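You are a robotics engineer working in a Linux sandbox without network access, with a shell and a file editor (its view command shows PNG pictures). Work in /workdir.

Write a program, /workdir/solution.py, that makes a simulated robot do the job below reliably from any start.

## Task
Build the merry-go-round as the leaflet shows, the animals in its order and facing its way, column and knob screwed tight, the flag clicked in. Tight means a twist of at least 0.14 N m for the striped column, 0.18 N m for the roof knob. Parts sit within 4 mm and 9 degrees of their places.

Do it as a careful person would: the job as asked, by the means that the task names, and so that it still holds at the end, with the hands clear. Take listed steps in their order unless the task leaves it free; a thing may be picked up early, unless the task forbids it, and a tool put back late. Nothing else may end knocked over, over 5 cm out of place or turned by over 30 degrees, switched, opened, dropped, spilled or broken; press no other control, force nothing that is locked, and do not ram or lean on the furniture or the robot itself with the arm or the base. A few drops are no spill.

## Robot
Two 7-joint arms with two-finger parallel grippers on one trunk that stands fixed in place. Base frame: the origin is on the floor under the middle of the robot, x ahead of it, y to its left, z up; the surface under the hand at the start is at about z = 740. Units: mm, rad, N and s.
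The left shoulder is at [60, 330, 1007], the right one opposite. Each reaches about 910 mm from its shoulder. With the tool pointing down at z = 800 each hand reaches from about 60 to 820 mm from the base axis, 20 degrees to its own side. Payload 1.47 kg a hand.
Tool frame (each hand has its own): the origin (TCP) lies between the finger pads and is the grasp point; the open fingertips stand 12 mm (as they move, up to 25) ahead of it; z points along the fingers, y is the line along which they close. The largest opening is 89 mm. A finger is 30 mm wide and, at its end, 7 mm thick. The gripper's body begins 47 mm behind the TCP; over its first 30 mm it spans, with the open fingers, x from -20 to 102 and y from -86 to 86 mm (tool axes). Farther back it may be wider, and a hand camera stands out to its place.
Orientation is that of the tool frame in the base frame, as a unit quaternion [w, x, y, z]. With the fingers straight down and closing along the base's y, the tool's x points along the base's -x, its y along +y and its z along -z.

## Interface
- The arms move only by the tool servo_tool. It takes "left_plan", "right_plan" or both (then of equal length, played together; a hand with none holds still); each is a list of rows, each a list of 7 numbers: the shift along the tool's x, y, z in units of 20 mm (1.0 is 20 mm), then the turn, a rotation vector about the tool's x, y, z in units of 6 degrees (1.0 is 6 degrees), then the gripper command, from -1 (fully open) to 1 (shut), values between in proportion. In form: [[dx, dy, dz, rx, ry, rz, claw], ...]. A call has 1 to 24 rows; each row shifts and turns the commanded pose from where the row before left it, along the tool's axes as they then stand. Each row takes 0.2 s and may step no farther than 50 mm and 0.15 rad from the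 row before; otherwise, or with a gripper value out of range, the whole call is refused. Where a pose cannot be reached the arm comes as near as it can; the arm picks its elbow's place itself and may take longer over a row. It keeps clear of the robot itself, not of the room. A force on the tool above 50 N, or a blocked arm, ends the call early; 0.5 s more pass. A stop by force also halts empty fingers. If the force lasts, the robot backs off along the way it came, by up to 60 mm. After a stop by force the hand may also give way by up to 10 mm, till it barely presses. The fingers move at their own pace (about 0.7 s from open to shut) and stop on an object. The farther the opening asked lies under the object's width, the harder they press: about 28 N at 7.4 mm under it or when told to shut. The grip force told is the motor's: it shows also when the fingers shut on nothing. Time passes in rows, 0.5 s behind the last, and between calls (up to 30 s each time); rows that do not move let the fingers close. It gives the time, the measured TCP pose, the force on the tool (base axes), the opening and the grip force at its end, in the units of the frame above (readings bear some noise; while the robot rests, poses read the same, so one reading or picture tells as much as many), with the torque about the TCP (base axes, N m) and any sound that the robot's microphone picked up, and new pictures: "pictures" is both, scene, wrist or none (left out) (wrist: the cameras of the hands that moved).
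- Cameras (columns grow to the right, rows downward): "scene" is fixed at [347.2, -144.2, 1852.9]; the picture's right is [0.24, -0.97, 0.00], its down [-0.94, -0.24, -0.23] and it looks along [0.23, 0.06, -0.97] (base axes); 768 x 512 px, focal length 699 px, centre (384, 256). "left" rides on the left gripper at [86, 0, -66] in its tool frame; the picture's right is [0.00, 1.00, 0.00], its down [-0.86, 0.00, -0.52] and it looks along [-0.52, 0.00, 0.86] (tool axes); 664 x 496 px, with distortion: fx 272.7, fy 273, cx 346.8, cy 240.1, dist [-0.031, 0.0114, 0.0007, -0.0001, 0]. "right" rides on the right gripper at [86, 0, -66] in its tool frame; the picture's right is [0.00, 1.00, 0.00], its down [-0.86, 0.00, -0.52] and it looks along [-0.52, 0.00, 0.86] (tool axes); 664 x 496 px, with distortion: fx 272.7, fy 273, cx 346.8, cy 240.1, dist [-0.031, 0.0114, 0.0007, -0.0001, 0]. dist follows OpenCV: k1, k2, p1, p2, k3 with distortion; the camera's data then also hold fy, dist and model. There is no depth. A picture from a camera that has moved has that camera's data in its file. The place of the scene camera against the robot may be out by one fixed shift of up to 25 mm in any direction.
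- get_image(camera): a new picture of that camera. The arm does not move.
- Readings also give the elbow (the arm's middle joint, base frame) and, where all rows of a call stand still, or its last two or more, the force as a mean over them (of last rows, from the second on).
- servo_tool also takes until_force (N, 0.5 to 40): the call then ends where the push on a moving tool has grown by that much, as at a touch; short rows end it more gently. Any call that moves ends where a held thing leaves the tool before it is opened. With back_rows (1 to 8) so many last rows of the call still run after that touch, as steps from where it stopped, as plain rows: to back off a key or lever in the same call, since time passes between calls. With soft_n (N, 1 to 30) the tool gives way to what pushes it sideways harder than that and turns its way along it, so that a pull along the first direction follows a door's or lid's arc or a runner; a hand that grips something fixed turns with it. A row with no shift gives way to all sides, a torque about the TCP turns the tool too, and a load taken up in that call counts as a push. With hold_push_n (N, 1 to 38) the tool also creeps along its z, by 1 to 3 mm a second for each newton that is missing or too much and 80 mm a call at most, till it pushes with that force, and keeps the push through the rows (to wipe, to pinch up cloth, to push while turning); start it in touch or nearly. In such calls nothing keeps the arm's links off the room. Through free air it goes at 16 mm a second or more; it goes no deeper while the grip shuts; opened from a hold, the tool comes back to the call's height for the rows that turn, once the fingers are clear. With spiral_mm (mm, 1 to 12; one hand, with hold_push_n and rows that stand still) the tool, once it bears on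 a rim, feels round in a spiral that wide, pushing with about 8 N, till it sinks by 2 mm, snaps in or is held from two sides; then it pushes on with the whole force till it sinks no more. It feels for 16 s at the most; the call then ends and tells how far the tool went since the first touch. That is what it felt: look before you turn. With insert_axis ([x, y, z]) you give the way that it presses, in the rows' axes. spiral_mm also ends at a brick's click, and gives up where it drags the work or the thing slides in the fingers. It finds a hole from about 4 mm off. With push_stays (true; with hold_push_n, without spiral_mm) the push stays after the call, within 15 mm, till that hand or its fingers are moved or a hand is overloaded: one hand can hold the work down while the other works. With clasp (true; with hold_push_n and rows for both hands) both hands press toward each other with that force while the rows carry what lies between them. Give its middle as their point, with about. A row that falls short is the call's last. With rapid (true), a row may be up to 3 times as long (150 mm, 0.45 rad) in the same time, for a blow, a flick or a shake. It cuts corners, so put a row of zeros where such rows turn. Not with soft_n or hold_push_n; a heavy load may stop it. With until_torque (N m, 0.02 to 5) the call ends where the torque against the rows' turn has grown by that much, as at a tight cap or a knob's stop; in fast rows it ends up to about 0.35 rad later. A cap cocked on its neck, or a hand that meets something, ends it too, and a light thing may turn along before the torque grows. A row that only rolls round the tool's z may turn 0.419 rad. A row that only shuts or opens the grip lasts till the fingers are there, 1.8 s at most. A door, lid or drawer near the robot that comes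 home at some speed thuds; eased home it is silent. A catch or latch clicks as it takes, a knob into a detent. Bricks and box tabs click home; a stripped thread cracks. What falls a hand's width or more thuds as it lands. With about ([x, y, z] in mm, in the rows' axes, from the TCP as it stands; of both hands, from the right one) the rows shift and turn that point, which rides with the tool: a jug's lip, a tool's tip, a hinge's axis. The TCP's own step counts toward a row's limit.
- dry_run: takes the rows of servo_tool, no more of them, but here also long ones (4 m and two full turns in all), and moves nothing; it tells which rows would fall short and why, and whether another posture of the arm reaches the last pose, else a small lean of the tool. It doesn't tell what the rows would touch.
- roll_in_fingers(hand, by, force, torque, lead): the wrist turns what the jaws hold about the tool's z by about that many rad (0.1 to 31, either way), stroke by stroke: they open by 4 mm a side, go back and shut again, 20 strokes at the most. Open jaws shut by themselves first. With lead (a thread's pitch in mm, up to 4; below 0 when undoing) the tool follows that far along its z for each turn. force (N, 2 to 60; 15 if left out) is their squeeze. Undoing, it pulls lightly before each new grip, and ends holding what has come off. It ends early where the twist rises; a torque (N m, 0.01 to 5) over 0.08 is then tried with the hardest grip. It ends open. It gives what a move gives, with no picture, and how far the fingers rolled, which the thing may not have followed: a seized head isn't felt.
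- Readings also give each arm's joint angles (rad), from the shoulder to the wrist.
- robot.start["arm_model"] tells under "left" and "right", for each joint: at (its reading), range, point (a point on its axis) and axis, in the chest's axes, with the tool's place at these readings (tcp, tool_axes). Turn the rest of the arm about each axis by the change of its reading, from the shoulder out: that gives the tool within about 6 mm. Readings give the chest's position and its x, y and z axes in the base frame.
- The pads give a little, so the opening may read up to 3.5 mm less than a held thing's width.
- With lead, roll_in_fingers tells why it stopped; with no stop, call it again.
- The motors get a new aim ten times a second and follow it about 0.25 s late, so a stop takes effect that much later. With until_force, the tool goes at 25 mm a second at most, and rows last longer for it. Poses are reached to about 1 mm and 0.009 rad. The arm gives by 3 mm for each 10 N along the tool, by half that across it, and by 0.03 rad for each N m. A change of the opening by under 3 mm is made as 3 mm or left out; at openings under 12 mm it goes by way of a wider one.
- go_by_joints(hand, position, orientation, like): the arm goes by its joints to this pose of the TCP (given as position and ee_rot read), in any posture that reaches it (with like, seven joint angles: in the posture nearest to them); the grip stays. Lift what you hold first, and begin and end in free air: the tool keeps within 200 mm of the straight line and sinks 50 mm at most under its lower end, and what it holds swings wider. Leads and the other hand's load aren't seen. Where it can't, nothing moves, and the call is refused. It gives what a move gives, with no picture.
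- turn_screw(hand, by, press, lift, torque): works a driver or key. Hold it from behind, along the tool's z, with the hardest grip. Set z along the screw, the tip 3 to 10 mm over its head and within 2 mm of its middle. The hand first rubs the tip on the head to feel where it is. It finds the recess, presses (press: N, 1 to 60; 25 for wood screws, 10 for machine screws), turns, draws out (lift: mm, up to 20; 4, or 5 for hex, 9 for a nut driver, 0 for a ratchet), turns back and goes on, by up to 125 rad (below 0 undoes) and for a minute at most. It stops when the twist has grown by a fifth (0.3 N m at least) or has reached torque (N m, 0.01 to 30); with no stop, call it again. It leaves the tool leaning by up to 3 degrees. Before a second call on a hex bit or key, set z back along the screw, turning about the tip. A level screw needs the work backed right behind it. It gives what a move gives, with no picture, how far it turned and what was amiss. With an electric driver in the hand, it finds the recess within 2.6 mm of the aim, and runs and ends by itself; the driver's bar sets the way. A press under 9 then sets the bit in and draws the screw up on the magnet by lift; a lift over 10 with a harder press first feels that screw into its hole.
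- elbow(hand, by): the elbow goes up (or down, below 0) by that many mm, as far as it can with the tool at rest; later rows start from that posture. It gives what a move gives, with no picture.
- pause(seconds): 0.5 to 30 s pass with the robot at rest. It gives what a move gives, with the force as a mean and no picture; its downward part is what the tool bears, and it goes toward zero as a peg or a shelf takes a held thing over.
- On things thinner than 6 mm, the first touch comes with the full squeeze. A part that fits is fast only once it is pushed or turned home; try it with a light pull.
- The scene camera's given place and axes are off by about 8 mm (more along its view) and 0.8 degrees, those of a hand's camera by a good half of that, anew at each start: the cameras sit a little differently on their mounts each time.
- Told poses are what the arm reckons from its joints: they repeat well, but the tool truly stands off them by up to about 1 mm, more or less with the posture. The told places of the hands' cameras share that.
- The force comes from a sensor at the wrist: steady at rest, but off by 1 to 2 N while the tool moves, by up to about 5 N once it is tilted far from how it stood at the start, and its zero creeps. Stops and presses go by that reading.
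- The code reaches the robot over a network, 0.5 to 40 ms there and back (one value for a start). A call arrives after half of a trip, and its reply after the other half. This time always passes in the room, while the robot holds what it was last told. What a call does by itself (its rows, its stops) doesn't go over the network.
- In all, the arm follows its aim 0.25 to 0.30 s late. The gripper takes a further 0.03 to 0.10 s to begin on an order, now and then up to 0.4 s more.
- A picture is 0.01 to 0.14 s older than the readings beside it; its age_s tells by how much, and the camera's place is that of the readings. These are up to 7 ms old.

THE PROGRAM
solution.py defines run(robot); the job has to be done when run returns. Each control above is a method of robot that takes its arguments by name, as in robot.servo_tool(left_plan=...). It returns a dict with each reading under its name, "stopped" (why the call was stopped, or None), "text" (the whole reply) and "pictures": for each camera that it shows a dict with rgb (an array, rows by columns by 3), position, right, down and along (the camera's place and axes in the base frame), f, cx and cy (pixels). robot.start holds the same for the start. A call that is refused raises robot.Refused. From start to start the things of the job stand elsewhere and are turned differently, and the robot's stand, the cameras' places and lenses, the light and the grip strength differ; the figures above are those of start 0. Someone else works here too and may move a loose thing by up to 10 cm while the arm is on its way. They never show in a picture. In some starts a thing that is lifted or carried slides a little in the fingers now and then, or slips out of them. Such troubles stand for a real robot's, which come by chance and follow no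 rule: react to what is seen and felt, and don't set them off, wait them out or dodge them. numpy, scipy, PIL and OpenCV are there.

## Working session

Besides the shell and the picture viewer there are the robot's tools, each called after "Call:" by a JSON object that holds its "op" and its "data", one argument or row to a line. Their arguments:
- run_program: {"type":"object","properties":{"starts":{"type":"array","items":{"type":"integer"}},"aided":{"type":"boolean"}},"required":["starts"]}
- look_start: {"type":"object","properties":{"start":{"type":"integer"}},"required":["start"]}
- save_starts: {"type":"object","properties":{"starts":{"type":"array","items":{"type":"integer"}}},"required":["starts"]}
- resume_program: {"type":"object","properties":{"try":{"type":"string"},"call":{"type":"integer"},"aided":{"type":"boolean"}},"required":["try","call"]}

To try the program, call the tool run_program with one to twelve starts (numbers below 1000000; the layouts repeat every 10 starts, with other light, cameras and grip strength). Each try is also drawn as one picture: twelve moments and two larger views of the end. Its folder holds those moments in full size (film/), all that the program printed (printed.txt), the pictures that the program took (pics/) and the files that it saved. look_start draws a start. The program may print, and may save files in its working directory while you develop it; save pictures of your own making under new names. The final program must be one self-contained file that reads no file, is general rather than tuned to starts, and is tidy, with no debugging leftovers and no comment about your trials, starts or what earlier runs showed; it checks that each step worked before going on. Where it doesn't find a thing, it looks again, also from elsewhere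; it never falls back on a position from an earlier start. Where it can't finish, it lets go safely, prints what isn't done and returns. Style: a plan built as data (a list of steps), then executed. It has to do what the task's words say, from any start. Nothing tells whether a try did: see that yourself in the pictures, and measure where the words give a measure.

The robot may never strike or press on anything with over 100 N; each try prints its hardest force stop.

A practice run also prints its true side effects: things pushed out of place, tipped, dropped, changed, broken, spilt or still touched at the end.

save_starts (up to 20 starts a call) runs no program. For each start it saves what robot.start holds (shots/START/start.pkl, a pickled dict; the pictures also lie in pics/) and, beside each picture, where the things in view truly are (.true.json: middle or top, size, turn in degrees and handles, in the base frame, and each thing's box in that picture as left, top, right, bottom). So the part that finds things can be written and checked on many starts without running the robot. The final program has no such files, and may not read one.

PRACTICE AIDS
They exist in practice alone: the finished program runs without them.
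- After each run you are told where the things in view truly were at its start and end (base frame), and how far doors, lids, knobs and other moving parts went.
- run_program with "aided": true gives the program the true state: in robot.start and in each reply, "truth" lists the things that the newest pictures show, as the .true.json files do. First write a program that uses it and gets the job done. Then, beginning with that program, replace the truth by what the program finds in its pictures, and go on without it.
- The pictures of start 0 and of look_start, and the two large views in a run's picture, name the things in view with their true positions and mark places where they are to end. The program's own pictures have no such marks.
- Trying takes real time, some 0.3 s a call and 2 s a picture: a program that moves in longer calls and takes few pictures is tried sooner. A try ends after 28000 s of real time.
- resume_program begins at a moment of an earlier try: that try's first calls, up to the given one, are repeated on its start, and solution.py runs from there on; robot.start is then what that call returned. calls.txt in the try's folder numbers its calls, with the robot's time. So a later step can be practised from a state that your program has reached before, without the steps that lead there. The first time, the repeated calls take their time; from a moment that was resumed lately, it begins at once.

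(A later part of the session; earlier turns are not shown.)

```bash
cd /workdir && sed -n 420,810p dev/80_builder.py; cat dev/90_plan.py
```

```text
    """Carries out the steps of the plan."""

    def __init__(self, robot):
        super().__init__(robot, ['leaflet', 'base', 'platform', 'roof', 'column', 'elephant', 'rabbit', 'lion',
                                 'crown ring', 'flag', 'bearing ring', 'pony', *['pole'] * 4, 'knob', 'holder'])
        self.failures = []      # the arms and grips with which something went wrong

    def sites(self, step):
        table, seat = self.table, pose(Z * (step.seat + step.thread))
        poles = table.all('pole', built=True)
        if step.part == 'pole':
            return [Site(table['platform'], hole(slot) @ turned(seat, Z * k * SQUARE, Z), step.travel, slot)
                    for slot in range(4) for k in range(4) if all(pole.slot != slot for pole in poles)]
        if step.host == 'pole':
            firsts = [part.slot - RIDERS.index(part.name) for part in table.toy if part.name in RIDERS]
            return [Site(pole, turned(seat, Z * SQUARE, Z), step.travel, pole.slot) for pole in poles
                    if all(pole.slot == (first + RIDERS.index(step.part)) % 4 for first in firsts)]
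        return [Site(table[step.host], turned(seat, Z * rad(yaw), Z), step.travel) for yaw in ALL_ROUND]

    def best(self, takes, sites, *obstacles):
        parts = {part for part, _ in takes}
        spaces = [Space([*self.table.clouds(*gone), *obstacles]) for gone in ((), parts if len(parts) == 1 else ())]
        return choose(self.arms, *spaces, takes, sites, self.failures)

    def arrange(self, takes, step):
        """The best choice for a step, also counting on turns of the platform."""
        poles = self.table.all('pole', built=True)
        for pole in poles:
            self.table.straighten(pole)
        best = self.best(takes, self.sites(step))
        for angle in (45, -45, 90, -90, 135, -135, 180) if poles and step.host in ('platform', 'pole') else ():
            toll = 1.5 + abs(angle) / 150
            if best.cost > toll + 1.8:
                self.table.spin(rad(angle))
                choice = self.best(takes, self.sites(step))
                self.table.spin(-rad(angle))
                best = min(best, replace(choice, cost=choice.cost + toll, spin=angle), key=lambda choice: choice.cost)
        return best

    def fetch(self, step):
        """Gets the step's part into a hand that can fit it; if need be, the part or the platform is moved first."""
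        bearable = 9
        for _ in range(8):
            parts = self.whereabouts(step.part)
            choice = self.arrange(grips_on(parts, final=True), step)
            try:
                if choice.cost > bearable and self.make_handy((self.table.strays + parts)[0], choice.cost):
                    bearable = 1e3
                elif choice.cost == math.inf:
                    break
                elif choice.spin:
                    self.spin(rad(np.clip(choice.spin, -90, 90)))
                else:
                    if choice.part.broad:
                        self.inspect(choice.arm, choice.site.host)
                        self.confirm_animals(choice.arm)
                    self.failures.append((choice.arm, choice.grip.name))
                    self.pick(choice.arm, choice.part, choice.grip)
                    return choice
            except Moved:
                if any(arm.load for arm in self.arms):
                    raise
                self.failures.clear()
        parts[0].lose()
        raise Trouble(f'the {step.part} cannot be picked up')

    def free_spot(self, part, side):
        """A place for the part on the left (1) or right (-1) of the table, with room round it and in easy reach."""
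        spots = np.array(list(itertools.product(range(380, 661, 20), side * np.arange(0, 481, 20))), float)
        room = cKDTree(np.vstack(self.table.clouds(part))[:, :2]).query(spots)[0] - part.shape.radius
        room = np.minimum(room, np.linalg.norm(spots - self.table['base'].middle[:2], axis=1) - 190)
        merit = np.minimum(room, 60) - np.linalg.norm(spots - (450, 0), axis=1) / 10 - 1e3 * (room < 25)
        return spots[np.argmax(merit)]

    def stopovers(self, part, stance, side):
        """Poses for the part on a free spot, turned this way and that."""
        spot = self.free_spot(part, side)
        return [Site(None, part.moved(stance, spot, rad(yaw))) for yaw in range(0, 360, 45)]

    def cost_from(self, T, part, sites, final=False):
        """What it would cost to bring the part to one of the sites if it had the pose T."""
        was, part.pose = part.pose, T
        cost = self.best(grips_on([part], final), sites).cost
        part.pose = was
        return cost

    def shunt(self, choice):
        """Carries a part to a site beside the toy; tells whether the choice has an arm for that."""
        if choice.arm:
            self.failures.append((choice.arm, choice.grip.name))
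            self.pick(choice.arm, choice.part, choice.grip)
            self.set_down(choice.arm, choice.site)
            self.failures.pop()
        return bool(choice.arm)

    def relay(self, part, stance, cost, onward=None):
        """Sets the part down in a stance where it costs less than that to take it, either for fitting it or for
        bringing it into the onward stance; tells whether it could."""
        best, takes = Choice(cost - 2), grips_on([part], final=False)
        for side in sorted((1, -1), key=lambda side: -side * part.middle[1]):
            ends = self.stopovers(part, onward, side) if onward is not None else None
            for spot in self.stopovers(part, stance, side):
                choice = self.best(takes, [spot])
                if choice.cost < math.inf:
                    choice.cost = choice.cost / 3 + self.cost_from(spot.pose, part, ends or [spot], final=not ends)
                best = min(best, choice, key=lambda choice: choice.cost)
            if self.shunt(best):
                return True
        return False

    def escapes(self, part, space):
        """Straight ways that take a part out into free room; those on which it brushes against something come last."""
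        cloud, spots = apply(part.pose, part.shape.cloud), cKDTree([self.free_spot(part, side) for side in (1, -1)])
        outline, (low, high) = cloud[ConvexHull(cloud[:, :2]).vertices, :2], np.percentile(cloud[:, 2], (0, 100)) + 3
        things = space.points[(space.points[:, 2] < high) & (np.linalg.norm(space.points - part.middle, axis=1) < 350)]
        limits = np.where(things[:, 2] < low, math.inf, np.maximum(depths(outline, things) + 1, -6))
        rolls = part.kind.period == ROUND and abs(part.pose[2, 2]) < 0.5
        angles, ways = [angle for angle in range(0, 360, 9) if not rolls or angle % 180 in (0, 9, 18, 162, 171)], []
        for length, angle in itertools.product(range(40, 201, 20), angles):
            way = length * level(heading(part.pose[:, 2]) + rad(angle))
            room = -depths(outline + way[:2], things).max(initial=-50)
            gain = spots.query(part.middle[:2])[0] - spots.query(part.middle[:2] + way[:2])[0]
            brush = (depths(np.vstack([outline, outline + way[:2]]), things) - limits).max(initial=0)
            if room > 8 and gain > -60 and brush < 9:
                ways.append((4 * room + gain - length / 3 - 100 * brush - 300 * (brush > 0), angle, way))
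        ways.sort(key=lambda option: -option[0])
        return [way for k, (_, angle, way) in enumerate(ways) if sum(other[1] == angle for other in ways[:k]) % 4 == 0]

    def best_clutch(self, part):
        """The best choice for carrying a part to a free spot in a rough grip."""
        spots = self.stopovers(part, part.resting(part.pose[2, :3]), np.sign(part.middle[1]))
        return self.best(grips_on([part], False, part.clutches()), spots[::2])

    def drags(self, part):
        """Choices for dragging a part under the fingertips; their costs count how hard it is to take afterward."""
        start, space = part.pose, Space(self.table.clouds(part))
        takes = grips_on([part], False, part.presses(space))
        for way in self.escapes(part, space)[:12]:
            poses = line(start, shifted(start, way), 10)
            choice = self.best(takes, [Site(None, poses[-1])])
            if choice.arm and min(space.hand_room(T @ choice.grip.pick, 0) for T in poses) > TIGHT:
                part.pose = poses[-1]
                choice.cost = choice.cost / 2 + min(self.best_clutch(part).cost, 15)
                part.pose = start
                yield choice

    def drag(self, arm, part, press, way):
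        self.approach(arm, part, press)
        if not arm.shift(-Z * 12, 0.8, until_force=3) and arm.shift(-Z * 2.5):
            arm.shift(way, 6, until_force=12)
        arm.shift(Z * 8, 2)
        self.let_go(arm)
        part.pose = shifted(part.pose, way)

    def haul(self, part):
        """Gets a part out into free room, carried or dragged; tells whether a hand could get at it."""
        choice = min([self.best_clutch(part), *itertools.islice(self.drags(part), 5)], key=lambda choice: choice.cost)
        if not choice.arm:
            return False
        self.failures.append((choice.arm, choice.grip.name))
        if choice.grip.width:
            self.pick(choice.arm, part, choice.grip)
            self.set_down(choice.arm, choice.site)
        else:
            self.drag(choice.arm, part, choice.grip, choice.site.pose[:3, 3] - part.pose[:3, 3])
        part.lose()
        return True

    def best_side(self, part):
        """A round part on its head is the same from all sides; this is the pose for it that suits the hands best."""
        spots = [spot for side in (1, -1) for spot in self.stopovers(part, part.resting(part.kind.falls[0]), side)]
        return min([part.moved(part.pose, part.middle, rad(yaw)) for yaw in range(0, 360, 30)],
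                   key=lambda T: self.cost_from(T, part, spots))

    def take_off_beside(self, part):
        """Takes an animal or a bare pole off the platform, as near to the part as it can; tells whether it could."""
        riders = [rider for rider in self.table.riders if rider.slot is not None]
        topmost = {rider.slot: rider for rider in sorted(riders, key=lambda rider: rider.name != 'pole')}.values()
        for rider in sorted(topmost, key=lambda rider: norm(rider.middle - part.middle))[:2]:
            to_holder = self.best(grips_on([rider], True), [rider.source] * bool(rider.source.travel))
            if self.shunt(to_holder) or self.relay(rider, rider.handy, math.inf):
                return True
        return False

    def dig_out(self, part):
        """For a part that has fallen on the platform: turns it to the front, or else clears the way to it."""
        table, axis = self.table, self.table['base'].middle
        if part not in table.strays or table['roof'].built or not table.all('pole', built=True):
            return False
        angle = wrap(heading(-axis) - heading(part.middle - axis))
        if abs(angle) > 0.9:
            self.spin(np.clip(angle, -SQUARE, SQUARE))
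            return True
        while self.take_off_beside(part) and not self.haul(part):
            pass
        raise Trouble(f'the {part.name} lay hemmed in on the platform')

    def make_handy(self, part, cost):
        """Moves a part that is awkward to take, or turns over one that has fallen; tells whether it did anything."""
        if part.kind.period == ROUND and part.pose[2, 2] < -0.99:
            part.pose = self.best_side(part)
        if self.relay(part, part.handy, cost):
            return True
        stances = [part.pose, *(part.resting(up) for up in part.kind.falls)]
        detours = (self.relay(part, stance, cost, part.handy) for stance in stances)
        return cost == math.inf and (any(detours) or self.haul(part) or self.dig_out(part))

    def clear_site(self):
        """Moves those of the last parts away that no hand could get at once the toy has grown."""
        table = self.table
        hull = np.vstack([table['base'].pose[:3, 3] + Z * z + SHAPES['roof'].cloud for z in range(45, 166, 20)])
        for part in (table[name] for name in ('crown ring', 'knob', 'flag')):
            if part.pose is not None and self.best(grips_on([part], False), [Site(None, part.pose)], hull).cost > 8:
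                self.relay(part, part.pose, math.inf)

    def spin(self, angle):
        """Turns the platform by the top of a pole; if a pad can push it along, the fingers need not shut."""
        table, options, axis = self.table, [], self.table['platform'].pose[:3, 3]
        for arm, pole, grip in itertools.product(self.arms, table.all('pole', built=True), POLE_PUSHERS):
            ends = [turned(pole.pose @ grip.tool, Z * angle * share, axis) for share in (0, 0.5, 1)]
            q, strain = arm.joints.solve([backed(ends[0], HOVER), *ends])
            if np.abs(np.diff(q[:, 6])).max() < 2 and strain.max() < math.inf:
                space = self.space(arm)
                room = min(space.hand_room(backed(ends[0], distance), grip.opening) for distance in (0, 30, 60))
                options.append((strain.max() + crowding(room) + grip.cost / 3 + 3 * (grip.name[1] % 180 != 0)
                                + 3 * self.failures.count((arm, grip.name)), arm, pole, grip))
        cost, arm, pole, grip = min(options, key=lambda option: option[0], default=(math.inf,) + (None,) * 3)
        if cost == math.inf:
            raise Trouble('no hand can turn the platform')
        self.failures.append((arm, grip.name))
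        self.approach(arm, pole, grip)
        arm.set_gap(0 if grip.name[1] % 180 else 13)
        start, axis, shares = arm.aim, table['platform'].pose[:3, 3], np.minimum(np.linspace(0.05, 1.1, 22), 1)
        arm.follow([turned(start, Z * angle * share, axis) for share in shares], until_force=12)
        table.spin(wrap(heading(arm.tool[:3, 3] - axis) - heading(start[:3, 3] - axis)))
        self.let_go(arm)
        table.track_toy(arm.look())
        self.failures.pop()

    def fit(self, step):
        """Puts the step's part in its place; returns the arm, which is still round it, and the part."""
        choice = self.fetch(step)
        arm, part, site = choice.arm, choice.part, choice.site
        for last in (False, True):
            try:
                self.line_up(arm, site)
                self.enter(arm, site, step)
                self.lower(arm, site)
                break
            except Dropped:
                if norm((part.lost_at - apply(site.pose, part.heart))[:2]) > 8:
                    raise
                break                   # it fell right over its place, and may well be in it
            except Trouble as trouble:
                if last or isinstance(trouble, Moved) or not site.host.built:
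                    raise
        if step.host == 'pole':
            self.table.straighten(site.host)
        part.built, part.slot, part.pose = True, site.slot, site.pose
        self.failures.clear()
        return arm, part

    def release(self, arm, part, step):
        """All that a part needs which is held by its own weight."""
        self.let_go(arm)
        return arm

    def straddle(self, arm, part, ways):
        """Lets go of a part of the toy, and comes back to it from above; returns the arm that does so."""
        self.empty(arm)
        self.confirm(arm, part)
        choice = self.best([(part, grip) for grip in ways], [Site(None, part.pose)])
        if choice.cost == math.inf:
            raise Trouble(f'no hand can get over the {part.name}')
        self.failures.append((choice.arm, choice.grip.name))
        self.approach(choice.arm, part, choice.grip)
        return choice.arm

    def turn_tight(self, arm, part, step):
        """Turns what is between the fingers till it has run down its thread and is tight."""
        arm.load = None
        for _ in range(5):
            report = arm.do('roll_in_fingers', by=31, lead=PITCH, torque=TWIST)
            slip = re.search(r'at about ([\d.]+) N m', report)
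            part.turns += float(re.search(r'fingers rolled: ([\d.]+)', report)[1]) / (2 * math.pi)
            if 'rose to the torque' in report or slip and float(slip[1]) > step.torque + 0.02:
                break
        else:
            raise Trouble(f'the {part.name} does not come tight')
        arm.opening = arm.gap
        if part.turns * PITCH < step.thread / 2:
            arm.do('roll_in_fingers', by=-2 * math.pi * part.turns, lead=-PITCH)
            part.turns = 0.0
            raise Trouble(f'the {part.name} binds on its thread')
        part.pose = pose(apply(self.table[step.host].pose, Z * step.seat), part.pose[:3, :3])
        return self.release(arm, part, step)

    def screw_column(self, arm, column, step):
        """The fingers only just reach the column's body, with the palm right over the top of its rod."""
        arm = self.straddle(arm, column, COLUMN_TURNERS)
        if arm.shift(-Z * 16, 1, until_force=3):
            raise Trouble('the column is not standing on its stud')
        arm.shift(Z * 1.5)
        return self.turn_tight(arm, column, step)

    def screw_knob(self, arm, knob, step):
        if not arm.load:
            arm = self.straddle(arm, knob, [grip for grip in knob.kind.grips if grip.final])
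        return self.turn_tight(arm, knob, step)

    def push_home(self, arm, depth):
        """Pushes down ever harder till a click is heard; tells whether one was."""
        for force in (12, 22, 32, 39):
            if not clicked(arm.sounds):
                arm.shift(-Z * depth, depth / 23.5, until_force=force)
                arm.relax()
        return clicked(arm.sounds)

    def click_in(self, arm, flag, step):
        """Pushes the flag home while it is in the fingers, or else with their tips on its top."""
        if not (arm.load and self.push_home(arm, 28)):
            arm = self.straddle(arm, flag, FLAG_PRESSERS)
            arm.set_gap(0)
            home = self.push_home(arm, 22)
            arm.shift(Z * 15)
            if not home:
                raise Trouble('the flag does not click')
        return self.release(arm, flag, step)

    def put_back(self, arm):
        """Sets the load down where it was taken from, or else on a free spot."""
        part, back = arm.load, arm.load.source
        sites = [back] * bool(back.travel or self.space(arm).part_room(part, back.pose) > 5)
        sites += [site for side in (1, -1) for site in self.stopovers(part, part.resting(back.pose[2, :3]), side)]
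        efforts = [self.effort(arm, site) + 5 * (site is not back) for site in sites]
        for k in np.argsort(efforts)[:3]:
            if arm.load and efforts[k] < math.inf and self.safely(self.set_down, arm, sites[k]):
                part.lose()

    def let_down(self, arm):
        """Lowers the load, however it hangs, onto a free spot."""
        part, space = arm.load, self.space(arm)
        self.glide(arm, part.moved(arm.aim @ arm.hold, self.free_spot(part, arm.outward)) @ inv(arm.hold))
        way = line(arm.aim, shifted(arm.aim, Z * (TABLE_Z - arm.aim[2, 3])), 5)
        postures = arm.joints.solve(way)[0]
        rooms = [min(space.hand_room(T, arm.gap), space.arm_room(arm, [q])) for T, q in zip(way, postures)]
        arm.follow(way[:np.argmax(np.less(rooms, TIGHT))], until_force=4)
        self.let_go(arm)
        part.lose()

    def empty(self, arm):
        """Frees the hand; a loose part is put down before the fingers open."""
        if arm.load and not arm.load.built and arm.load.source:
            self.put_back(arm)
        if arm.load and not arm.load.built:
            self.let_down(arm)
        if arm.load or self.space(arm).room(arm, arm.aim) < 15:
            self.let_go(arm)

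    @staticmethod
    def safely(action, *arguments):
        """Tells whether the action went through. Whatever ends it must not keep the hands from being freed."""
        try:
            action(*arguments)
        except Exception as trouble:
            print(f'{type(trouble).__name__}: {trouble}')
            return False
        return True

    def recover(self):
        for arm in self.arms:
            self.safely(self.empty, arm)

    def attempt(self, job):
        """Has one more try at what is left of a job."""
        job.tries += 1
        if not job.placed:
            (job.arm, job.part), job.fast, job.checked = self.fit(job.step), False, False
        if not job.fast:
            job.arm, job.fast = job.step.finish(self, job.arm, job.part, job.step), True
        self.confirm(job.arm, job.part)
        job.checked = True
        self.failures.clear()

    def stand_clear(self):
        self.recover()
        for arm in self.arms:
            self.safely(self.park, arm)


# ---------------------------------------------------------------------------------------------------- the plan

@dataclass
class Step:
    part: str
    host: str                   # the part that takes it
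    seat: float                 # how high over the host's foot its own ends up
    travel: float               # how far it slides from where it enters ...
    thread: float = 0.0         # ... and how far it is then screwed
    torque: float = 0.0         # N m; the least that counts as tight
    play: float = 1.5           # how far off it may be and still go in
    finish: Callable = Builder.release


TRIES = 7                                           # at each step
RIDERS = ('pony', 'elephant', 'rabbit', 'lion')     # as on the leaflet: anticlockwise from above, and facing that way

PLAN = [
    Step('bearing ring', 'base', seat=32, travel=43, play=3),
    Step('platform', 'base', seat=40, travel=35, play=3),
    Step('column', 'base', seat=75, travel=6.5, thread=5, torque=0.14, finish=Builder.screw_column),
    *(Step('pole', 'platform', seat=POLE_FOOT, travel=13.5) for _ in range(4)),
    *(Step(animal, 'pole', seat=26.5, travel=71, play=1) for animal in RIDERS),
    Step('roof', 'column', seat=90, travel=63),
    Step('crown ring', 'column', seat=136, travel=17),
    Step('knob', 'column', seat=144, travel=2, thread=7, torque=0.18, play=1, finish=Builder.screw_knob),
    Step('flag', 'knob', seat=15, travel=11, play=2, finish=Builder.click_in),
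]


@dataclass
class Job:
    """How far a step has got. If its part comes off again, it has to be done anew."""
    step: Step
    tries: int = 0
    arm: Arm = None
    part: Part = None
    fast: bool = False
    checked: bool = False

    @property
    def placed(self):
        return self.part is not None and self.part.built

    @property
    def done(self):
        return self.placed and self.checked


def run(robot):
    builder, jobs = Builder(robot), [Job(step) for step in PLAN]
    surveyed = any(builder.safely(builder.survey) for _ in range(2))
    if surveyed and not builder.safely(builder.clear_site):
        builder.recover()
    while (to_do := [job for job in jobs if not job.done]) and surveyed and to_do[0].tries < TRIES:
        if not builder.safely(builder.attempt, to_do[0]):
            builder.recover()
    builder.stand_clear()
    print('not done: ' + ', '.join(job.step.part for job in to_do) if to_do else 'the merry-go-round is built')
```

```bash
cd /workdir && ls runs/049_start162 | grep -v '^v' ; awk '$1>=280 && $1<=460' runs/049_start162/log.txt | grep -v -E 'servo|dry|elbow' | cut -c1-200 | head -120; cat runs/049_start162/printed.txt | tail
```

```text
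calls.txt
film
film.png
log.txt
pics
printed.txt
solution.py
state0.pkl
state1.pkl
state2.pkl
state3.pkl
state4.pkl
state5.pkl
state6.pkl
 281  relocate v281 pole -> True pole off [ 0.5 -1.2 -0.4] yaw 0 tilt 0/0.2
 285 line_up L site(platform,0)
 286  track_load v286 -> (0.59,0.00) pole off [ 0.4 -1.2  0.1] yaw -1 tilt 0/0.5
 286  lookout v286 site(platform,0) -> [ 515 -133  874]z[  2   1 -10]x[-8 -6 -2] 
 288  ?? practice drop pole [687.2 203.5 883.4]
 291  travel failed L [678 203 936]z[  1  -1 -10]x[8 6 0] [ 515 -133  874]z[  2   1 -10]x[-8 -6 -2] [ 0.1  0.5  0.2  1.4 -0.   1.1  0.9] the pole slipped out of the fingers
 291  !! Dropped the pole slipped out of the fingers
 291 recover
 291 seek pole
 291  look_round [687.5 204.8 740. ] 300
 302  discover [3] -> None ([], [('pole off [-0.9 -0.6  0.1] yaw -16 tilt 93/92.9', array([624., 149., 748.]))])
 302  look_round [624.1 149.4 748.1] 227.24
 315  discover [3] -> None ([], [('pole off [-1.1 -0.3 -0.1] yaw -16 tilt 93/92.9', array([624., 150., 748.]))])
 315  track_toy v306 7.00 -> True platform off [ 0.4 -0.6  0.4] yaw 0 tilt 0/0.1
 315 arrange [147] pole -> 1.3 L (10, 180, -12, 0, 0) site(platform,0) spin 0 
 315 pick L pole (10, 180, -12, 0, 0)
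 319  relocate v319 pole -> True pole off [-0.4  0.8 -0.2] yaw -0 tilt 0/0.2
 321  relocate v321 pole -> True pole off [-0.4  1.3 -0.4] yaw 0 tilt 0/0.0
 325 line_up L site(platform,0)
 326  track_load v326 -> (0.67,0.00) pole off [-0.7  1.4 -0.8] yaw 0 tilt 0/0.3
 326  lookout v326 site(platform,0) -> [ 515 -133  874]z[  2   1 -10]x[-8 -6 -2] 
 331  track_load v331 -> (0.33,0.00) pole off [ 0.6  0.9 -0.5] yaw 0 tilt 0/0.1
 331  track_toy v331 -> True platform off [0.2 1.  0.4] yaw -0 tilt 0/0.1
 331  track_upright v331 platform -> 0.91 platform off [0.2 1.  0.4] yaw -0 tilt 0/0.1
 334  track_toy v334 7.00 -> True platform off [0.2 1.  0.4] yaw -0 tilt 0/0.1
 334  track_load v334 -> (0.40,0.00) pole off [ 0.7  0.8 -0.8] yaw 0 tilt 0/0.2
 334 enter L site(platform,0) pole
 338  sink L site(platform,0) 5.50 -> True h 2.5 F [ 0.4 -0.7 -0.2]
 338 lower L site(platform,0)
 339  sink L site(platform,0) 0.50 -> True h -0.2 F [ 0.3 -0.3  1.9]
 341 confirm L pole
 342  track_toy v342 -> True platform off [-0.1  0.5  0.4] yaw -1 tilt 0/0.1
 342  track_upright v342 pole -> 0.75 pole off [ 0.4  0.8 -0.4] yaw -0 tilt 0/0.4
 342 == step 4 pole t=736.5 cpu=156 pics=72
 342 arrange [99] pole -> 2.0 L (10, 0, -25, 0, 0) site(platform,3) spin 0 
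 342 pick L pole (10, 0, -25, 0, 0)
 348  relocate v348 pole -> True pole off [-0.6 -2.7 -0.4] yaw 0 tilt 0/1.4
 350  relocate v350 pole -> True pole off [-1.  -0.4 -0.3] yaw -0 tilt 0/1.9
 354 line_up L site(platform,3)
 355  track_load v355 -> (1.16,0.00) pole off [ 0.1 -0.5 -0.3] yaw -0 tilt 2/1.7
 355  lookout v355 site(platform,3) -> [508  45 915]z[-3 -2 -9]x[ 7  5 -4] 
 359  track_load v359 -> (0.55,0.00) pole off [-1.1 -1.2  0.3] yaw 0 tilt 0/0.2
 359  track_toy v359 -> True platform off [-0.2 -0.3  0.4] yaw -0 tilt 0/0.1
 359  track_upright v359 platform -> 0.84 platform off [-0.2 -0.3  0.4] yaw -0 tilt 0/0.1
 362  track_toy v362 7.00 -> True platform off [-0.2 -0.3  0.4] yaw -0 tilt 0/0.1
 362  track_load v362 -> (0.62,0.00) pole off [-0.4 -1.   0.3] yaw -0 tilt 0/0.2
 362 enter L site(platform,3) pole
 366  sink L site(platform,3) 5.50 -> True h 2.7 F [-0.6  0.7 -0.4]
 366 lower L site(platform,3)
 367  sink L site(platform,3) 0.50 -> True h -0.3 F [-0.7  0.8  2.2]
 369 confirm L pole
 370  track_toy v370 -> True platform off [-0.5 -0.3  0.4] yaw 0 tilt 0/0.1
 370  track_upright v370 pole -> 0.81 pole off [-0.7 -0.6 -0.2] yaw -1 tilt 0/0.3
 370 == step 5 pole t=781.8 cpu=165 pics=78
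 370 arrange [51] pole -> 2.2 L (10, 0, -25, 0, 0) site(platform,1) spin 0 
 370 pick L pole (10, 0, -25, 0, 0)
 374  relocate v374 pole -> True pole off [ 0.2 -1.6  0. ] yaw 1 tilt 0/0.3
 376  relocate v376 pole -> True pole off [ 0.  -0.4 -0.1] yaw 1 tilt 0/0.8
 380 line_up L site(platform,1)
 381  track_load v381 -> (0.79,0.00) pole off [ 0.2 -0.6 -0.1] yaw 1 tilt 0/1.0
 381  lookout v381 site(platform,1) -> [559 -65 940]z[ 3  2 -9]x[-7 -5 -4] 
 386  track_load v386 -> (0.38,0.00) pole off [0.4 0.8 0.5] yaw 0 tilt 1/0.3
 386  track_toy v386 -> True platform off [0.3 0.8 0.4] yaw -0 tilt 0/0.1
 386  track_upright v386 platform -> 0.88 platform off [0.4 0.8 0.4] yaw -0 tilt 0/0.1
 389  track_toy v389 7.00 -> True platform off [0.4 0.8 0.4] yaw -0 tilt 0/0.1
 389  track_load v389 -> (0.48,0.00) pole off [0.1 0.5 0.3] yaw 1 tilt 1/0.3
 389 enter L site(platform,1) pole
 394  sink L site(platform,1) 5.50 -> False h 10.3 F [0.1 0.1 3.4]
 400  sink L site(platform,1) 5.50 -> False h 10.2 F [-0.1  0.1  3.6]
 411  sink L site(platform,1) 5.50 -> True h 2.9 F [ 0.8 -0.9 -0.1]
 411 lower L site(platform,1)
 412  sink L site(platform,1) 0.50 -> True h 0.0 F [ 0.6 -0.6  2.3]
 414 confirm L pole
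 415  track_toy v415 -> True platform off [0.8 0.8 0.4] yaw 0 tilt 0/0.1
 415  track_upright v415 pole -> 0.70 pole off [ 0.8  0.3 -0.3] yaw -1 tilt 1/0.9
 415 == step 6 pole t=848.4 cpu=170 pics=84
 415 arrange [3] pole -> inf None None None spin 0 
 415 make_handy pole inf
 415  relay pole [  0   0 751]z[-10   0   0]x[ 0  0 10] inf
 415  relay pole [670 183 751]z[-8 -6 -1]x[ 0  0 10] inf [  0   0 751]z[-10   0   0]x[ 0  0 10]
 415  relay pole [  0   0 751]z[-10   0   0]x[ 0  0 10] inf [  0   0 751]z[-10   0   0]x[ 0  0 10]
 415  haul pole
 415   drag L pole ('press',) [-120.     0.1    0. ]
 420    relocate v420 pole -> False pole off [-1.1 -0.3 -0.1] yaw -16 tilt 93/92.9
 420    !! Moved the pole has been moved
 420 seek pole
 420  look_round [623.9 149.7 740. ] 300
 431  discover [3] -> None ([], [('pole off [-0.8 -0.2 -0. ] yaw -16 tilt 93/92.9', array([624., 150., 748.]))])
 431  look_round [624.2 149.8 748. ] 227.24
 443  discover [3] -> None ([], [('pole off [-0.9 -0.1  0.2] yaw -17 tilt 93/92.9', array([624., 150., 748.]))])
 443  track_toy v435 7.00 -> True platform off [0.8 0.8 0.4] yaw 0 tilt 0/0.1
 443 arrange [3] pole -> inf None None None spin 0 
 443 make_handy pole inf
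 443  relay pole [  0   0 751]z[-10   0   0]x[ 0  0 10] inf
 443  relay pole [670 183 751]z[-8 -6  0]x[ 0  0 10] inf [  0   0 751]z[-10   0   0]x[ 0  0 10]
 443  relay pole [  0   0 751]z[-10   0   0]x[ 0  0 10] inf [  0   0 751]z[-10   0   0]x[ 0  0 10]
 443  haul pole
 443   drag L pole ('press',) [-120.     0.2    0. ]
 448    relocate v448 pole -> True pole off [-1.  -0.   0.1] yaw -17 tilt 93/92.9
 450    relocate v450 pole -> False pole off [-1.  -0.   0.1] yaw -17 tilt 93/92.9
 450    !! Moved the pole has been moved
 450 seek pole
 450  look_round [624. 150. 740.] 300
Dropped: the platform slipped out of the fingers
Dropped: the pole slipped out of the fingers
Trouble: the pole cannot be picked up
time cap
```

```bash
cd /workdir && cat dev/70_table.py; cat tmp/w.py tmp/h.py tmp/g1.py
```

```text
# ---------------------------------------------------------------------------------------------------- the table

NUDGE = 150.0               # how far from where it was a part is looked for first
ROUGHLY = 7.0               # how far off a poor view of the toy may be
OVER_ALL = TABLE_Z + 95     # the height that clears every loose part


class Table:
    """What is known of the things on the table, kept up to date from pictures."""

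    def __init__(self, names):
        self.parts = [Part(name) for name in names]

    def __getitem__(self, name):
        return next(part for part in self.parts if part.name == name)

    def all(self, name, built):
        return [part for part in self.parts if part.name == name and part.built == built]

    @property
    def toy(self):
        return [part for part in self.parts if part.built]

    @property
    def riders(self):
        """The platform, and the parts of the toy that turn with it."""
        return [part for part in self.toy if part.name == 'platform' or part.slot is not None]

    @property
    def loose(self):
        return [part for part in self.parts if part.pose is not None and part.kind.grips and not part.built]

    @property
    def strays(self):
        """The loose parts that have fallen on the platform."""
        platform = self['platform']
        return [part for part in self.loose if platform.built and norm(part.middle - platform.middle) < 95]

    @property
    def missing(self):
        return [part for part in self.parts if part.pose is None]

    def clouds(self, *without):
        return [apply(part.pose, part.shape.cloud) for part in self.parts
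                if part.pose is not None and part not in without]

    def headroom(self, load, way):
        """The height at which a load passes over the loose parts along a way, even if they have been moved since."""
        near = [part for part in self.loose if part is not load and not part.racked
                and min(norm(T[:2, 3] - part.middle[:2]) for T in way) < 100 + part.shape.radius + load.shape.radius]
        top = max((apply(part.pose, part.shape.corners)[:, 2].max() for part in near), default=TABLE_Z + 15)
        return OVER_ALL if self.missing else min(OVER_ALL, top + 20)

    def carry(self, parts, change):
        for part in parts:
            part.pose = change @ part.pose

    def spin(self, angle):
        self.carry(self.riders + self.strays, turned(np.eye(4), Z * angle, self['platform'].pose[:3, 3]))

    def straighten(self, pole):
        """Takes a pole of the toy to stand upright; it has some play in its hole."""
        pole.pose = self['platform'].pose @ hole(pole.slot) @ pose(Z * POLE_FOOT)

    def discover(self, views):
        """Looks in the pictures for the parts whose places are not known."""
        for name in dict.fromkeys(part.name for part in self.missing if part.name not in ('leaflet', 'holder')):
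            wanted = [part for part in self.missing if part.name == name]
            for part, T in zip(wanted, find(views, wanted[0], wanted[0].stances, self.parts, len(wanted))):
                part.pose = T
        poles, holder = self.all('pole', built=False), self['holder']
        if holder.pose is None and sum(pole.pose is not None for pole in poles) == 4:
            holder.pose = find_holder(views, holder, poles, self.parts)[0]
            for pole in poles:
                pole.pose = pose(pole.pose[:3, 3], holder.pose[:3, :3])

    def examine(self, views, part):
        """Makes out in pictures from close by how a part lies that was found from afar; tells whether it is there."""
        rough, part.pose = part.pose, None
        self.discover(views)
        if part.pose is None and views:
            T, score = polish(views, part, rough, self.parts, True)
            part.pose = T if score > FOUND else None
        return part.pose is not None

    def relocate(self, view, part):
        """Measures a loose part anew, at its old place or near it; tells whether the picture shows it."""
        best = settle([view], part, part.pose, self.parts, 3, True)
        if best[1] < (SEEN if part.name == 'pole' else 0.78):
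            rivals = [search([view], part, T, self.parts, present=True)
                      for T in find([view], part, [part.pose], self.parts, 3, True)]
            rivals = [(T, score - 0.05) for T, score in [locate([view], part, part.pose, self.parts, 9, True), *rivals]
                      if apart(T, part.pose)[0] < (NUDGE if score > FOUND + 0.04 else 15)]
            best = max([best, *rivals], key=lambda result: result[1] - 0.04 * apart(result[0], part.pose)[1])
        part.pose = best[0] if best[1] > SEEN - 0.04 else part.pose
        return best[1] > SEEN - 0.04

    def review(self, view, *but):
        """Follows up the loose parts that are no longer where the picture should show them."""
        for part in self.loose:
            limit = SEEN - 0.1 if part.name == 'pole' else FOUND
            if (part not in but and view.scale(part.middle) > 0.55
                    and Edges(view, part, part.pose, self.parts).share > 0.8
                    and search([view], part, part.pose, self.parts, 4, present=True)[1] < limit):
                self.relocate(view, part)

    def check_neighbours(self, views, fallen):
        """A part that falls may push others aside, topple them or knock them off the platform."""
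        toy_in_sight = any(self.track_toy(view, ROUGHLY) for view in views)
        for part in self.loose + self.riders[1:] * toy_in_sight:
            clear = [view for view in views if Edges(view, part, part.pose, self.parts).share > 0.6]
            if part is fallen or len(clear) < 2:
                continue
            was = part.pose, part.built, part.slot, None
            T, score = settle(clear, part, part.pose, self.parts, 3, True)
            if score > (SEEN if part.racked or part.built else 0.7):
                part.pose = part.pose if part.built else T
                continue
            part.lose()
            self.discover(views)
            if was[1] and (part.pose is None or part.pose[2, 2] > 0.95 and part.pose[2, 3] > TABLE_Z + 30):
                part.pose, part.built, part.slot, part.lost_at = was
            elif part.pose is None:
                part.pose = was[0]

    def toy_shift(self, view):
        """How far the toy has been shifted along the table, judged by its round parts."""
        def best(offset, span):
            self.carry(self.toy, pose(offset))
            others = [part for part in self.parts if part.slot is None]
            sets = list(filter(None, (Edges(view, part, part.pose, others, 140) for part in others if part.built)))
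            self.carry(self.toy, pose(-offset))
            shift, score = best_shift(sets, span, present=span < 10)
            return offset + shift, evidence(sets, score)

        tries = [best(np.r_[x, y, 0], 21) for x, y in itertools.product(range(-120, 121, 40), repeat=2)
                 if math.hypot(x, y) < 130]
        for count, span in ((6, 10), (3, 4)):
            tries = [best(offset, span) for offset, _ in sorted(tries, key=lambda result: -result[1])[:count]]
        return max(tries, key=lambda result: result[1])[0]

    def track_toy(self, view, ignore=0.0):
        """Measures where the toy stands and how its platform is turned; shifts of less than `ignore` are left out."""
        broad = [part for part in self.toy if part.broad]
        anchor = broad[-1] if broad[-1].name != 'roof' or view.eye[2, 3] > broad[-1].pose[2, 3] + 40 else broad[-2]
        poles = self.all('pole', built=True) * (anchor.name == 'platform')
        model = Part('platform', platform_shape(tuple(pole.slot for pole in poles))) if poles else anchor
        others = [part for part in self.parts if part is not anchor and part not in poles]
        T, score = settle([view], model, anchor.pose, others, 4, True)
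        if 0 < score < 0.86:
            shift = self.toy_shift(view)
            self.carry(self.toy, pose(shift))
            rival = locate([view], model, anchor.pose, others, 4, True)
            self.carry(self.toy, pose(-shift))
            if rival[1] > max(score + 0.03, FOUND if norm(shift) > 10 else SEEN):
                T, score = rival
        turn = wrap(heading(T[:, 0]) - heading(anchor.pose[:, 0]), SQUARE) * (anchor.name == 'platform')
        if score > SEEN and max(apart(anchor.pose, T)[0], abs(turn) * HOLE_RADIUS) > ignore:
            self.move_toy(anchor, T)
            if 0 < len(poles) < 4:
                self.move_toy(anchor, refine([view], anchor, on_table(anchor.pose), self.parts, (2, 1.5)))
            if poles:
                self.track_riders(view)
        return score > SEEN

    def track_riders(self, view):
        """The platform looks the same after a quarter turn: only what stands on it tells which way round it is."""
        riders, weights = [part for part in self.riders if part.slot is not None], [0.2, 0, 0, 0]
        for quarter in range(4):
            scores = [search([view], part, part.pose, self.parts, 2, present=True)[1] for part in riders]
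            weights[quarter] += sum(score - 0.45 for score in scores if score)
            self.spin(SQUARE)
        self.spin(SQUARE * np.argmax(weights) * (len(riders) != 4))

    def move_toy(self, anchor, T):
        self.carry(self.toy, pose(np.r_[T[:2, 3] - anchor.pose[:2, 3], 0]))
        if anchor.name == 'platform':
            self.spin(wrap(heading(T[:, 0]) - heading(anchor.pose[:, 0]), SQUARE))

    def track_upright(self, view, part):
        """Measures how a pole leans, or else the toy's place by this part; tells how well the picture fits."""
        lean, play = (0.025, 0.3) if part.name == 'pole' else (0.002, 1.5)
        if part.name == 'pole':
            self.straighten(part)
        guess = Guess(part.pose, part.pose @ pose(Z * 8), (play, play, 0.4, lean, lean, 0.015))
        T = refine([view], part, guess, self.parts, (5, 3.5, 2.5, 1.5))
        score = search([view], part, T, self.parts, present=True)[1]
        if score > SEEN and part.name == 'pole':
            part.pose = T
        elif score > SEEN and part.slot is None and Edges(view, part, T, self.parts).share > 0.6:
            self.carry(self.toy, pose(np.r_[(apply(T, part.heart) - part.middle)[:2], 0]))
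        return score

    def track_load(self, view):
        """Measures how the part sits in the hand; tells how far it has slid.

        A slide straight down is readily believed; any other takes a clear gain in the picture, a swivel a clearer one.
        A part that has all but slipped out may be left hanging far down, and askew.
        """
        arm, part = view.arm, view.arm.load
        frame, believed = view.tool @ pose(apply(arm.hold, arm.grip.point)), view.tool @ arm.hold
        down = frame[:3, 1] * frame[2, 1] - Z       # between the pads

        def fit(T, slide=0.5, swivel=0.004):
            return refine([view], part, Guess(T, frame, (slide, 0.3, slide, 0.004, swivel, 0.01)), ())

        def best(angles, depths):
            swung = [turned(believed, frame[:3, 1] * rad(angle), frame[:3, 3]) for angle in angles]
            tries = [search([view], part, shifted(T, down * depth), (), 8, frame[:3, [0, 2]].T, True)
                     for T in swung for depth in depths]
            return max(tries, key=lambda result: result[1])[0]

        part.pose, thin = fit(believed), 0.2 * (part.name == 'pole')
        sunk = fit(max((shifted(believed, down * depth) for depth in (3, 4.5, 6, 7.5, 9, 11)),
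                       key=lambda T: advantage(view, part, T, part.pose, 1)))
        slid, swivelled = fit(best([0], [0]), 4), fit(best(range(-20, 21, 4), [0]), 4, 0.08)
        hanging = fit(best(range(-12, 13, 4), (14, 26)), 4, 0.08)
        rivals = [(sunk, 1, 0.1), (slid, 2, 0.15 + thin), (swivelled, 2, 0.35 + thin)]
        if apply(believed - hanging, part.heart)[2] > 9 and advantage(view, part, hanging, part.pose, 2) > 0.2 + thin:
            rivals.append((hanging, 1, 0.02))
        for rival, pixels, margin in rivals:
            if advantage(view, part, rival, part.pose, pixels) > margin:
                part.pose = rival
        arm.hold = inv(view.tool) @ part.pose
        return apart(believed, part.pose)


# w.py RUN n1 n2 ... : overlay believed parts (before that picture was used) on saved views
import os; os.environ['UPTO']='89'
exec(open('/workdir/tmp/d.py').read())
def restore(f):
    p=pickle.load(open(f,'rb')); a=FakeArm(p['side']); a.mount=p['mount']; a.gain=p['gain']; v=load(f,{p['side']:a})
    tab=Table([q[0] for q in p['parts']])
    for part,q in zip(tab.parts,p['parts']): part.pose,part.built,part.slot=q[1:]
    if p['load']:
        a.hold=p['load'][1]; a.grip=Grip(**p['load'][2]); a.load=min([q for q in tab.parts if q.name==p['load'][0] and q.pose is not None],key=lambda q:norm(q.pose[:3,3]-(v.tool@a.hold)[:3,3]))
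    return v,tab
def draw(v,tab,k=1.0,box=(0,0,664,400)):
    im=np.clip(v.rgb[...,::-1],0,255).astype(np.uint8)[box[1]:box[3],box[0]:box[2]]; im=cv2.resize(im,None,fx=k,fy=k,interpolation=cv2.INTER_CUBIC)
    for p in tab.parts:
        if p.pose is not None and apply(inv(v.eye),p.middle)[2]>20:
            for u in ((Edges(v,p,p.pose,tab.parts).pixels-box[:2]+.5)*k-.5).round().astype(int): cv2.circle(im,tuple(u.tolist()),0,(255,255,0),-1)
    cv2.putText(im,v.name,(3,12),0,0.45,(0,255,255)); return im
if __name__=='__main__':
    d=glob.glob(f'/workdir/runs/{sys.argv[1]}*')[0]; ims=[]
    for a in sys.argv[2:]:
        n,*o=a.split(':'); v,tab=restore(f'{d}/v{n}.pkl')
        if o: b=tuple(map(int,o[0].split(','))); ims.append(draw(v,tab,min(664/(b[2]-b[0]),400/(b[3]-b[1])),b))
        else: ims.append(draw(v,tab))
    tile(ims,min(2,len(ims)))
exec(open('/workdir/tmp/w.py').read().rsplit("if __name__",1)[0])
def V(run,n): return restore(glob.glob(f'/workdir/runs/{run}*/v{n}.pkl')[0])
def true(v,name,near=None):
    ts=[tpose(t) for t in v.truth if tname(t)==name]
    return min(ts,key=lambda T:norm(T[:3,3]-near[:3,3])) if near is not None else ts[0]
# which haul would be chosen in a saved state
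import os; os.environ['UPTO']='99'
exec(open('/workdir/tmp/d.py').read())
start=pickle.load(open('/workdir/shots/0/start.pkl','rb'))
class R: pass
def B(run,n):
    if n<0: n=max(int(os.path.basename(f)[1:-4]) for f in glob.glob(f'/workdir/runs/{run}*/v*.pkl'))
    r=R(); r.start=start; b=Builder(r); p=pickle.load(open(glob.glob(f'/workdir/runs/{run}*/v{n}.pkl')[0],'rb'))
    for part,q in zip(b.table.parts,p['parts']): part.pose,part.built,part.slot=q[1:]
    return b
if __name__=='__main__':
  for run,n,name in (('036_start60',333,'pole'),('036_start65',327,'pole'),('036_start61',196,'column'),('036_start63',812,'knob'),('036_start68',710,'lion'),('040_start76',421,'pole'),('040_start77',-1,'pole'),('040_start78',766,'flag')):
    b=B(run,n); part=b.table.all(name,False)[0]; t=time.time()
    def ap(arm,part,grip):
        f=sys._getframe(2).f_locals; c=f['choice']; print(round(c.cost,1),c.arm.side,c.grip.name,c.grip.width,apply(c.site.pose,part.heart).round(),'clutch',round(b.best_clutch(part).cost,1),[(round(float(c.cost),1),*apply(c.site.pose,part.heart)[:2].round().tolist()) for c in itertools.islice(b.drags(part),2)],end=' '); raise Trouble
    b.approach=ap
    print(run,part.middle.round(),end=' ')
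    try: print(b.haul(part))
    except Trouble: pass
    print(round(time.time()-t,1),'s')
```

```bash
cd /workdir && export OMP_NUM_THREADS=1 && python3 tmp/w.py 049_start162 420 448 450 483; awk '$1>=460' runs/049_start162/log.txt | grep -E 'relocate|drag|pick' | cut -c1-200 | head -50; echo; awk '$1>=318' runs/049_start166/log.txt | grep -E 'relocate|drag|pick|!!|== step|arrange|haul' | cut -c1-200 | head -70
```

```text
 475   drag L pole ('press',) [-120.     0.3    0. ]
 483    relocate v483 pole -> False pole off [-0.9 -0.3  0.5] yaw -17 tilt 93/92.8
 508   drag L pole ('press',) [-120.     0.2    0. ]
 513    relocate v513 pole -> False pole off [-1.1 -0.4  0.3] yaw -17 tilt 93/92.9
 536   drag L pole ('press',) [-120.     0.2    0. ]
 541    relocate v541 pole -> False pole off [-0.8 -0.2  0.1] yaw -17 tilt 93/92.9
 566   drag L pole ('press',) [-120.     0.3    0. ]
 571    relocate v571 pole -> False pole off [-0.9 -0.1  0.4] yaw -17 tilt 93/92.9
 596   drag L pole ('press',) [-120.     0.2    0. ]
 601    relocate v601 pole -> False pole off [-0.8 -0.2  0.3] yaw -16 tilt 93/92.9
 624   drag L pole ('press',) [-120.     0.3    0. ]
 629    relocate v629 pole -> False pole off [-0.6 -0.5  0.1] yaw -16 tilt 93/92.4
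 652   drag L pole ('press',) [-120.     0.2    0. ]
 657    relocate v657 pole -> False pole off [-0.9 -0.4  0.3] yaw -17 tilt 93/92.9
 682   drag L pole ('press',) [-120.     0.2    0. ]
 687    relocate v687 pole -> False pole off [-0.8 -0.1  0.4] yaw -17 tilt 93/92.8
 712   drag L pole ('press',) [-120.     0.2    0. ]
 717    relocate v717 pole -> False pole off [-0.9 -0.1  0.5] yaw -17 tilt 93/92.8

 318  !! Dropped the pole slipped out of the fingers
 338 arrange [54] pole -> 1.8 L (10, 90, -12, 0, 0) site(platform,3) spin 0 
 338 pick L pole (10, 90, -12, 0, 0)
 345  relocate v345 pole -> True pole off [-0.2  0.1  0.2] yaw 1 tilt 0/0.0
 347  relocate v347 pole -> True pole off [-0.2  0.2  0.2] yaw 0 tilt 0/0.1
 368 == step 5 pole t=810.1 cpu=267 pics=79
 368 arrange [6] pole -> 7.7 L (10, 180, 91, 0, 0) site(platform,2) spin -45 
 386 arrange [6] pole -> 6.3 L (10, 180, 91, 0, 0) site(platform,2) spin 0 
 386 pick L pole (10, 180, 91, 0, 0)
 401  relocate v401 pole -> True pole off [ 2.2 -2.4 -0.5] yaw 1 tilt 91/92.9
 403  relocate v403 pole -> False pole off [ 2.2 -2.4 -0.5] yaw 1 tilt 91/92.9
 403  !! Moved the pole has been moved
 427 arrange [6] pole -> 6.3 L (10, 180, 91, 0, 0) site(platform,2) spin 0 
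 427 pick L pole (10, 180, 91, 0, 0)
 432  relocate v432 pole -> True pole off [ 4.3 -2.4 -0. ] yaw 2 tilt 91/92.9
 434  relocate v434 pole -> True pole off [ 3.5 -3.3  0. ] yaw 2 tilt 91/92.9
 438  !! Trouble the fingers did not get hold of the pole
 463 arrange [6] pole -> inf None None None spin 0 
 463  haul pole
 484 arrange [8] pole -> inf None None None spin 0 
 484  haul pole
 484   drag L pole ('press',) [   0. -100.    0.]
 488    relocate v488 pole -> True pole off [-0.8 -0.4  4.5] yaw -2 tilt 92/82.7
 490    relocate v490 pole -> True pole off [-0.5 -0.6  4.5] yaw -2 tilt 92/82.7
 567 arrange [5] pole -> 7.2 R (10, 180, 91, 0, 0) site(platform,0) spin 0 
 567 pick R pole (10, 180, 91, 0, 0)
 578  relocate v578 pole -> False pole off [-1.8 -0.5 -1.9] yaw 0 tilt 91/93.1
 578  !! Moved the pole has been moved
 608 arrange [6] pole -> 6.3 L (10, 180, 91, 0, 0) site(platform,2) spin 0 
 608 pick L pole (10, 180, 91, 0, 0)
 613  relocate v613 pole -> True pole off [ 2.9 -3.3  0.2] yaw 1 tilt 91/91.5
 615  relocate v615 pole -> False pole off [ 2.9 -3.3  0.2] yaw 1 tilt 91/91.5
 615  !! Moved the pole has been moved
 638 arrange [6] pole -> 6.3 L (10, 180, 91, 0, 0) site(platform,2) spin 0 
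 638 pick L pole (10, 180, 91, 0, 0)
 643  relocate v643 pole -> True pole off [ 3.5 -3.5  0.2] yaw 2 tilt 91/91.5
 645  relocate v645 pole -> False pole off [ 3.5 -3.5  0.2] yaw 2 tilt 91/91.5
 645  !! Moved the pole has been moved
 668 arrange [6] pole -> 6.3 L (10, 180, 91, 0, 0) site(platform,2) spin 0 
 668 pick L pole (10, 180, 91, 0, 0)
 673  relocate v673 pole -> True pole off [ 2.3 -2.5 -0.2] yaw -0 tilt 91/91.4
 675  relocate v675 pole -> False pole off [ 2.3 -2.5 -0.2] yaw -0 tilt 91/91.4
 675  !! Moved the pole has been moved
 698 arrange [6] pole -> 6.3 L (10, 180, 91, 0, 0) site(platform,2) spin 0 
 698 pick L pole (10, 180, 91, 0, 0)
 703  relocate v703 pole -> True pole off [ 3.2 -4.   0.9] yaw 2 tilt 91/91.5
 705  relocate v705 pole -> False pole off [ 3.2 -4.   0.9] yaw 2 tilt 91/91.5
 705  !! Moved the pole has been moved
 718   !! time cap
```

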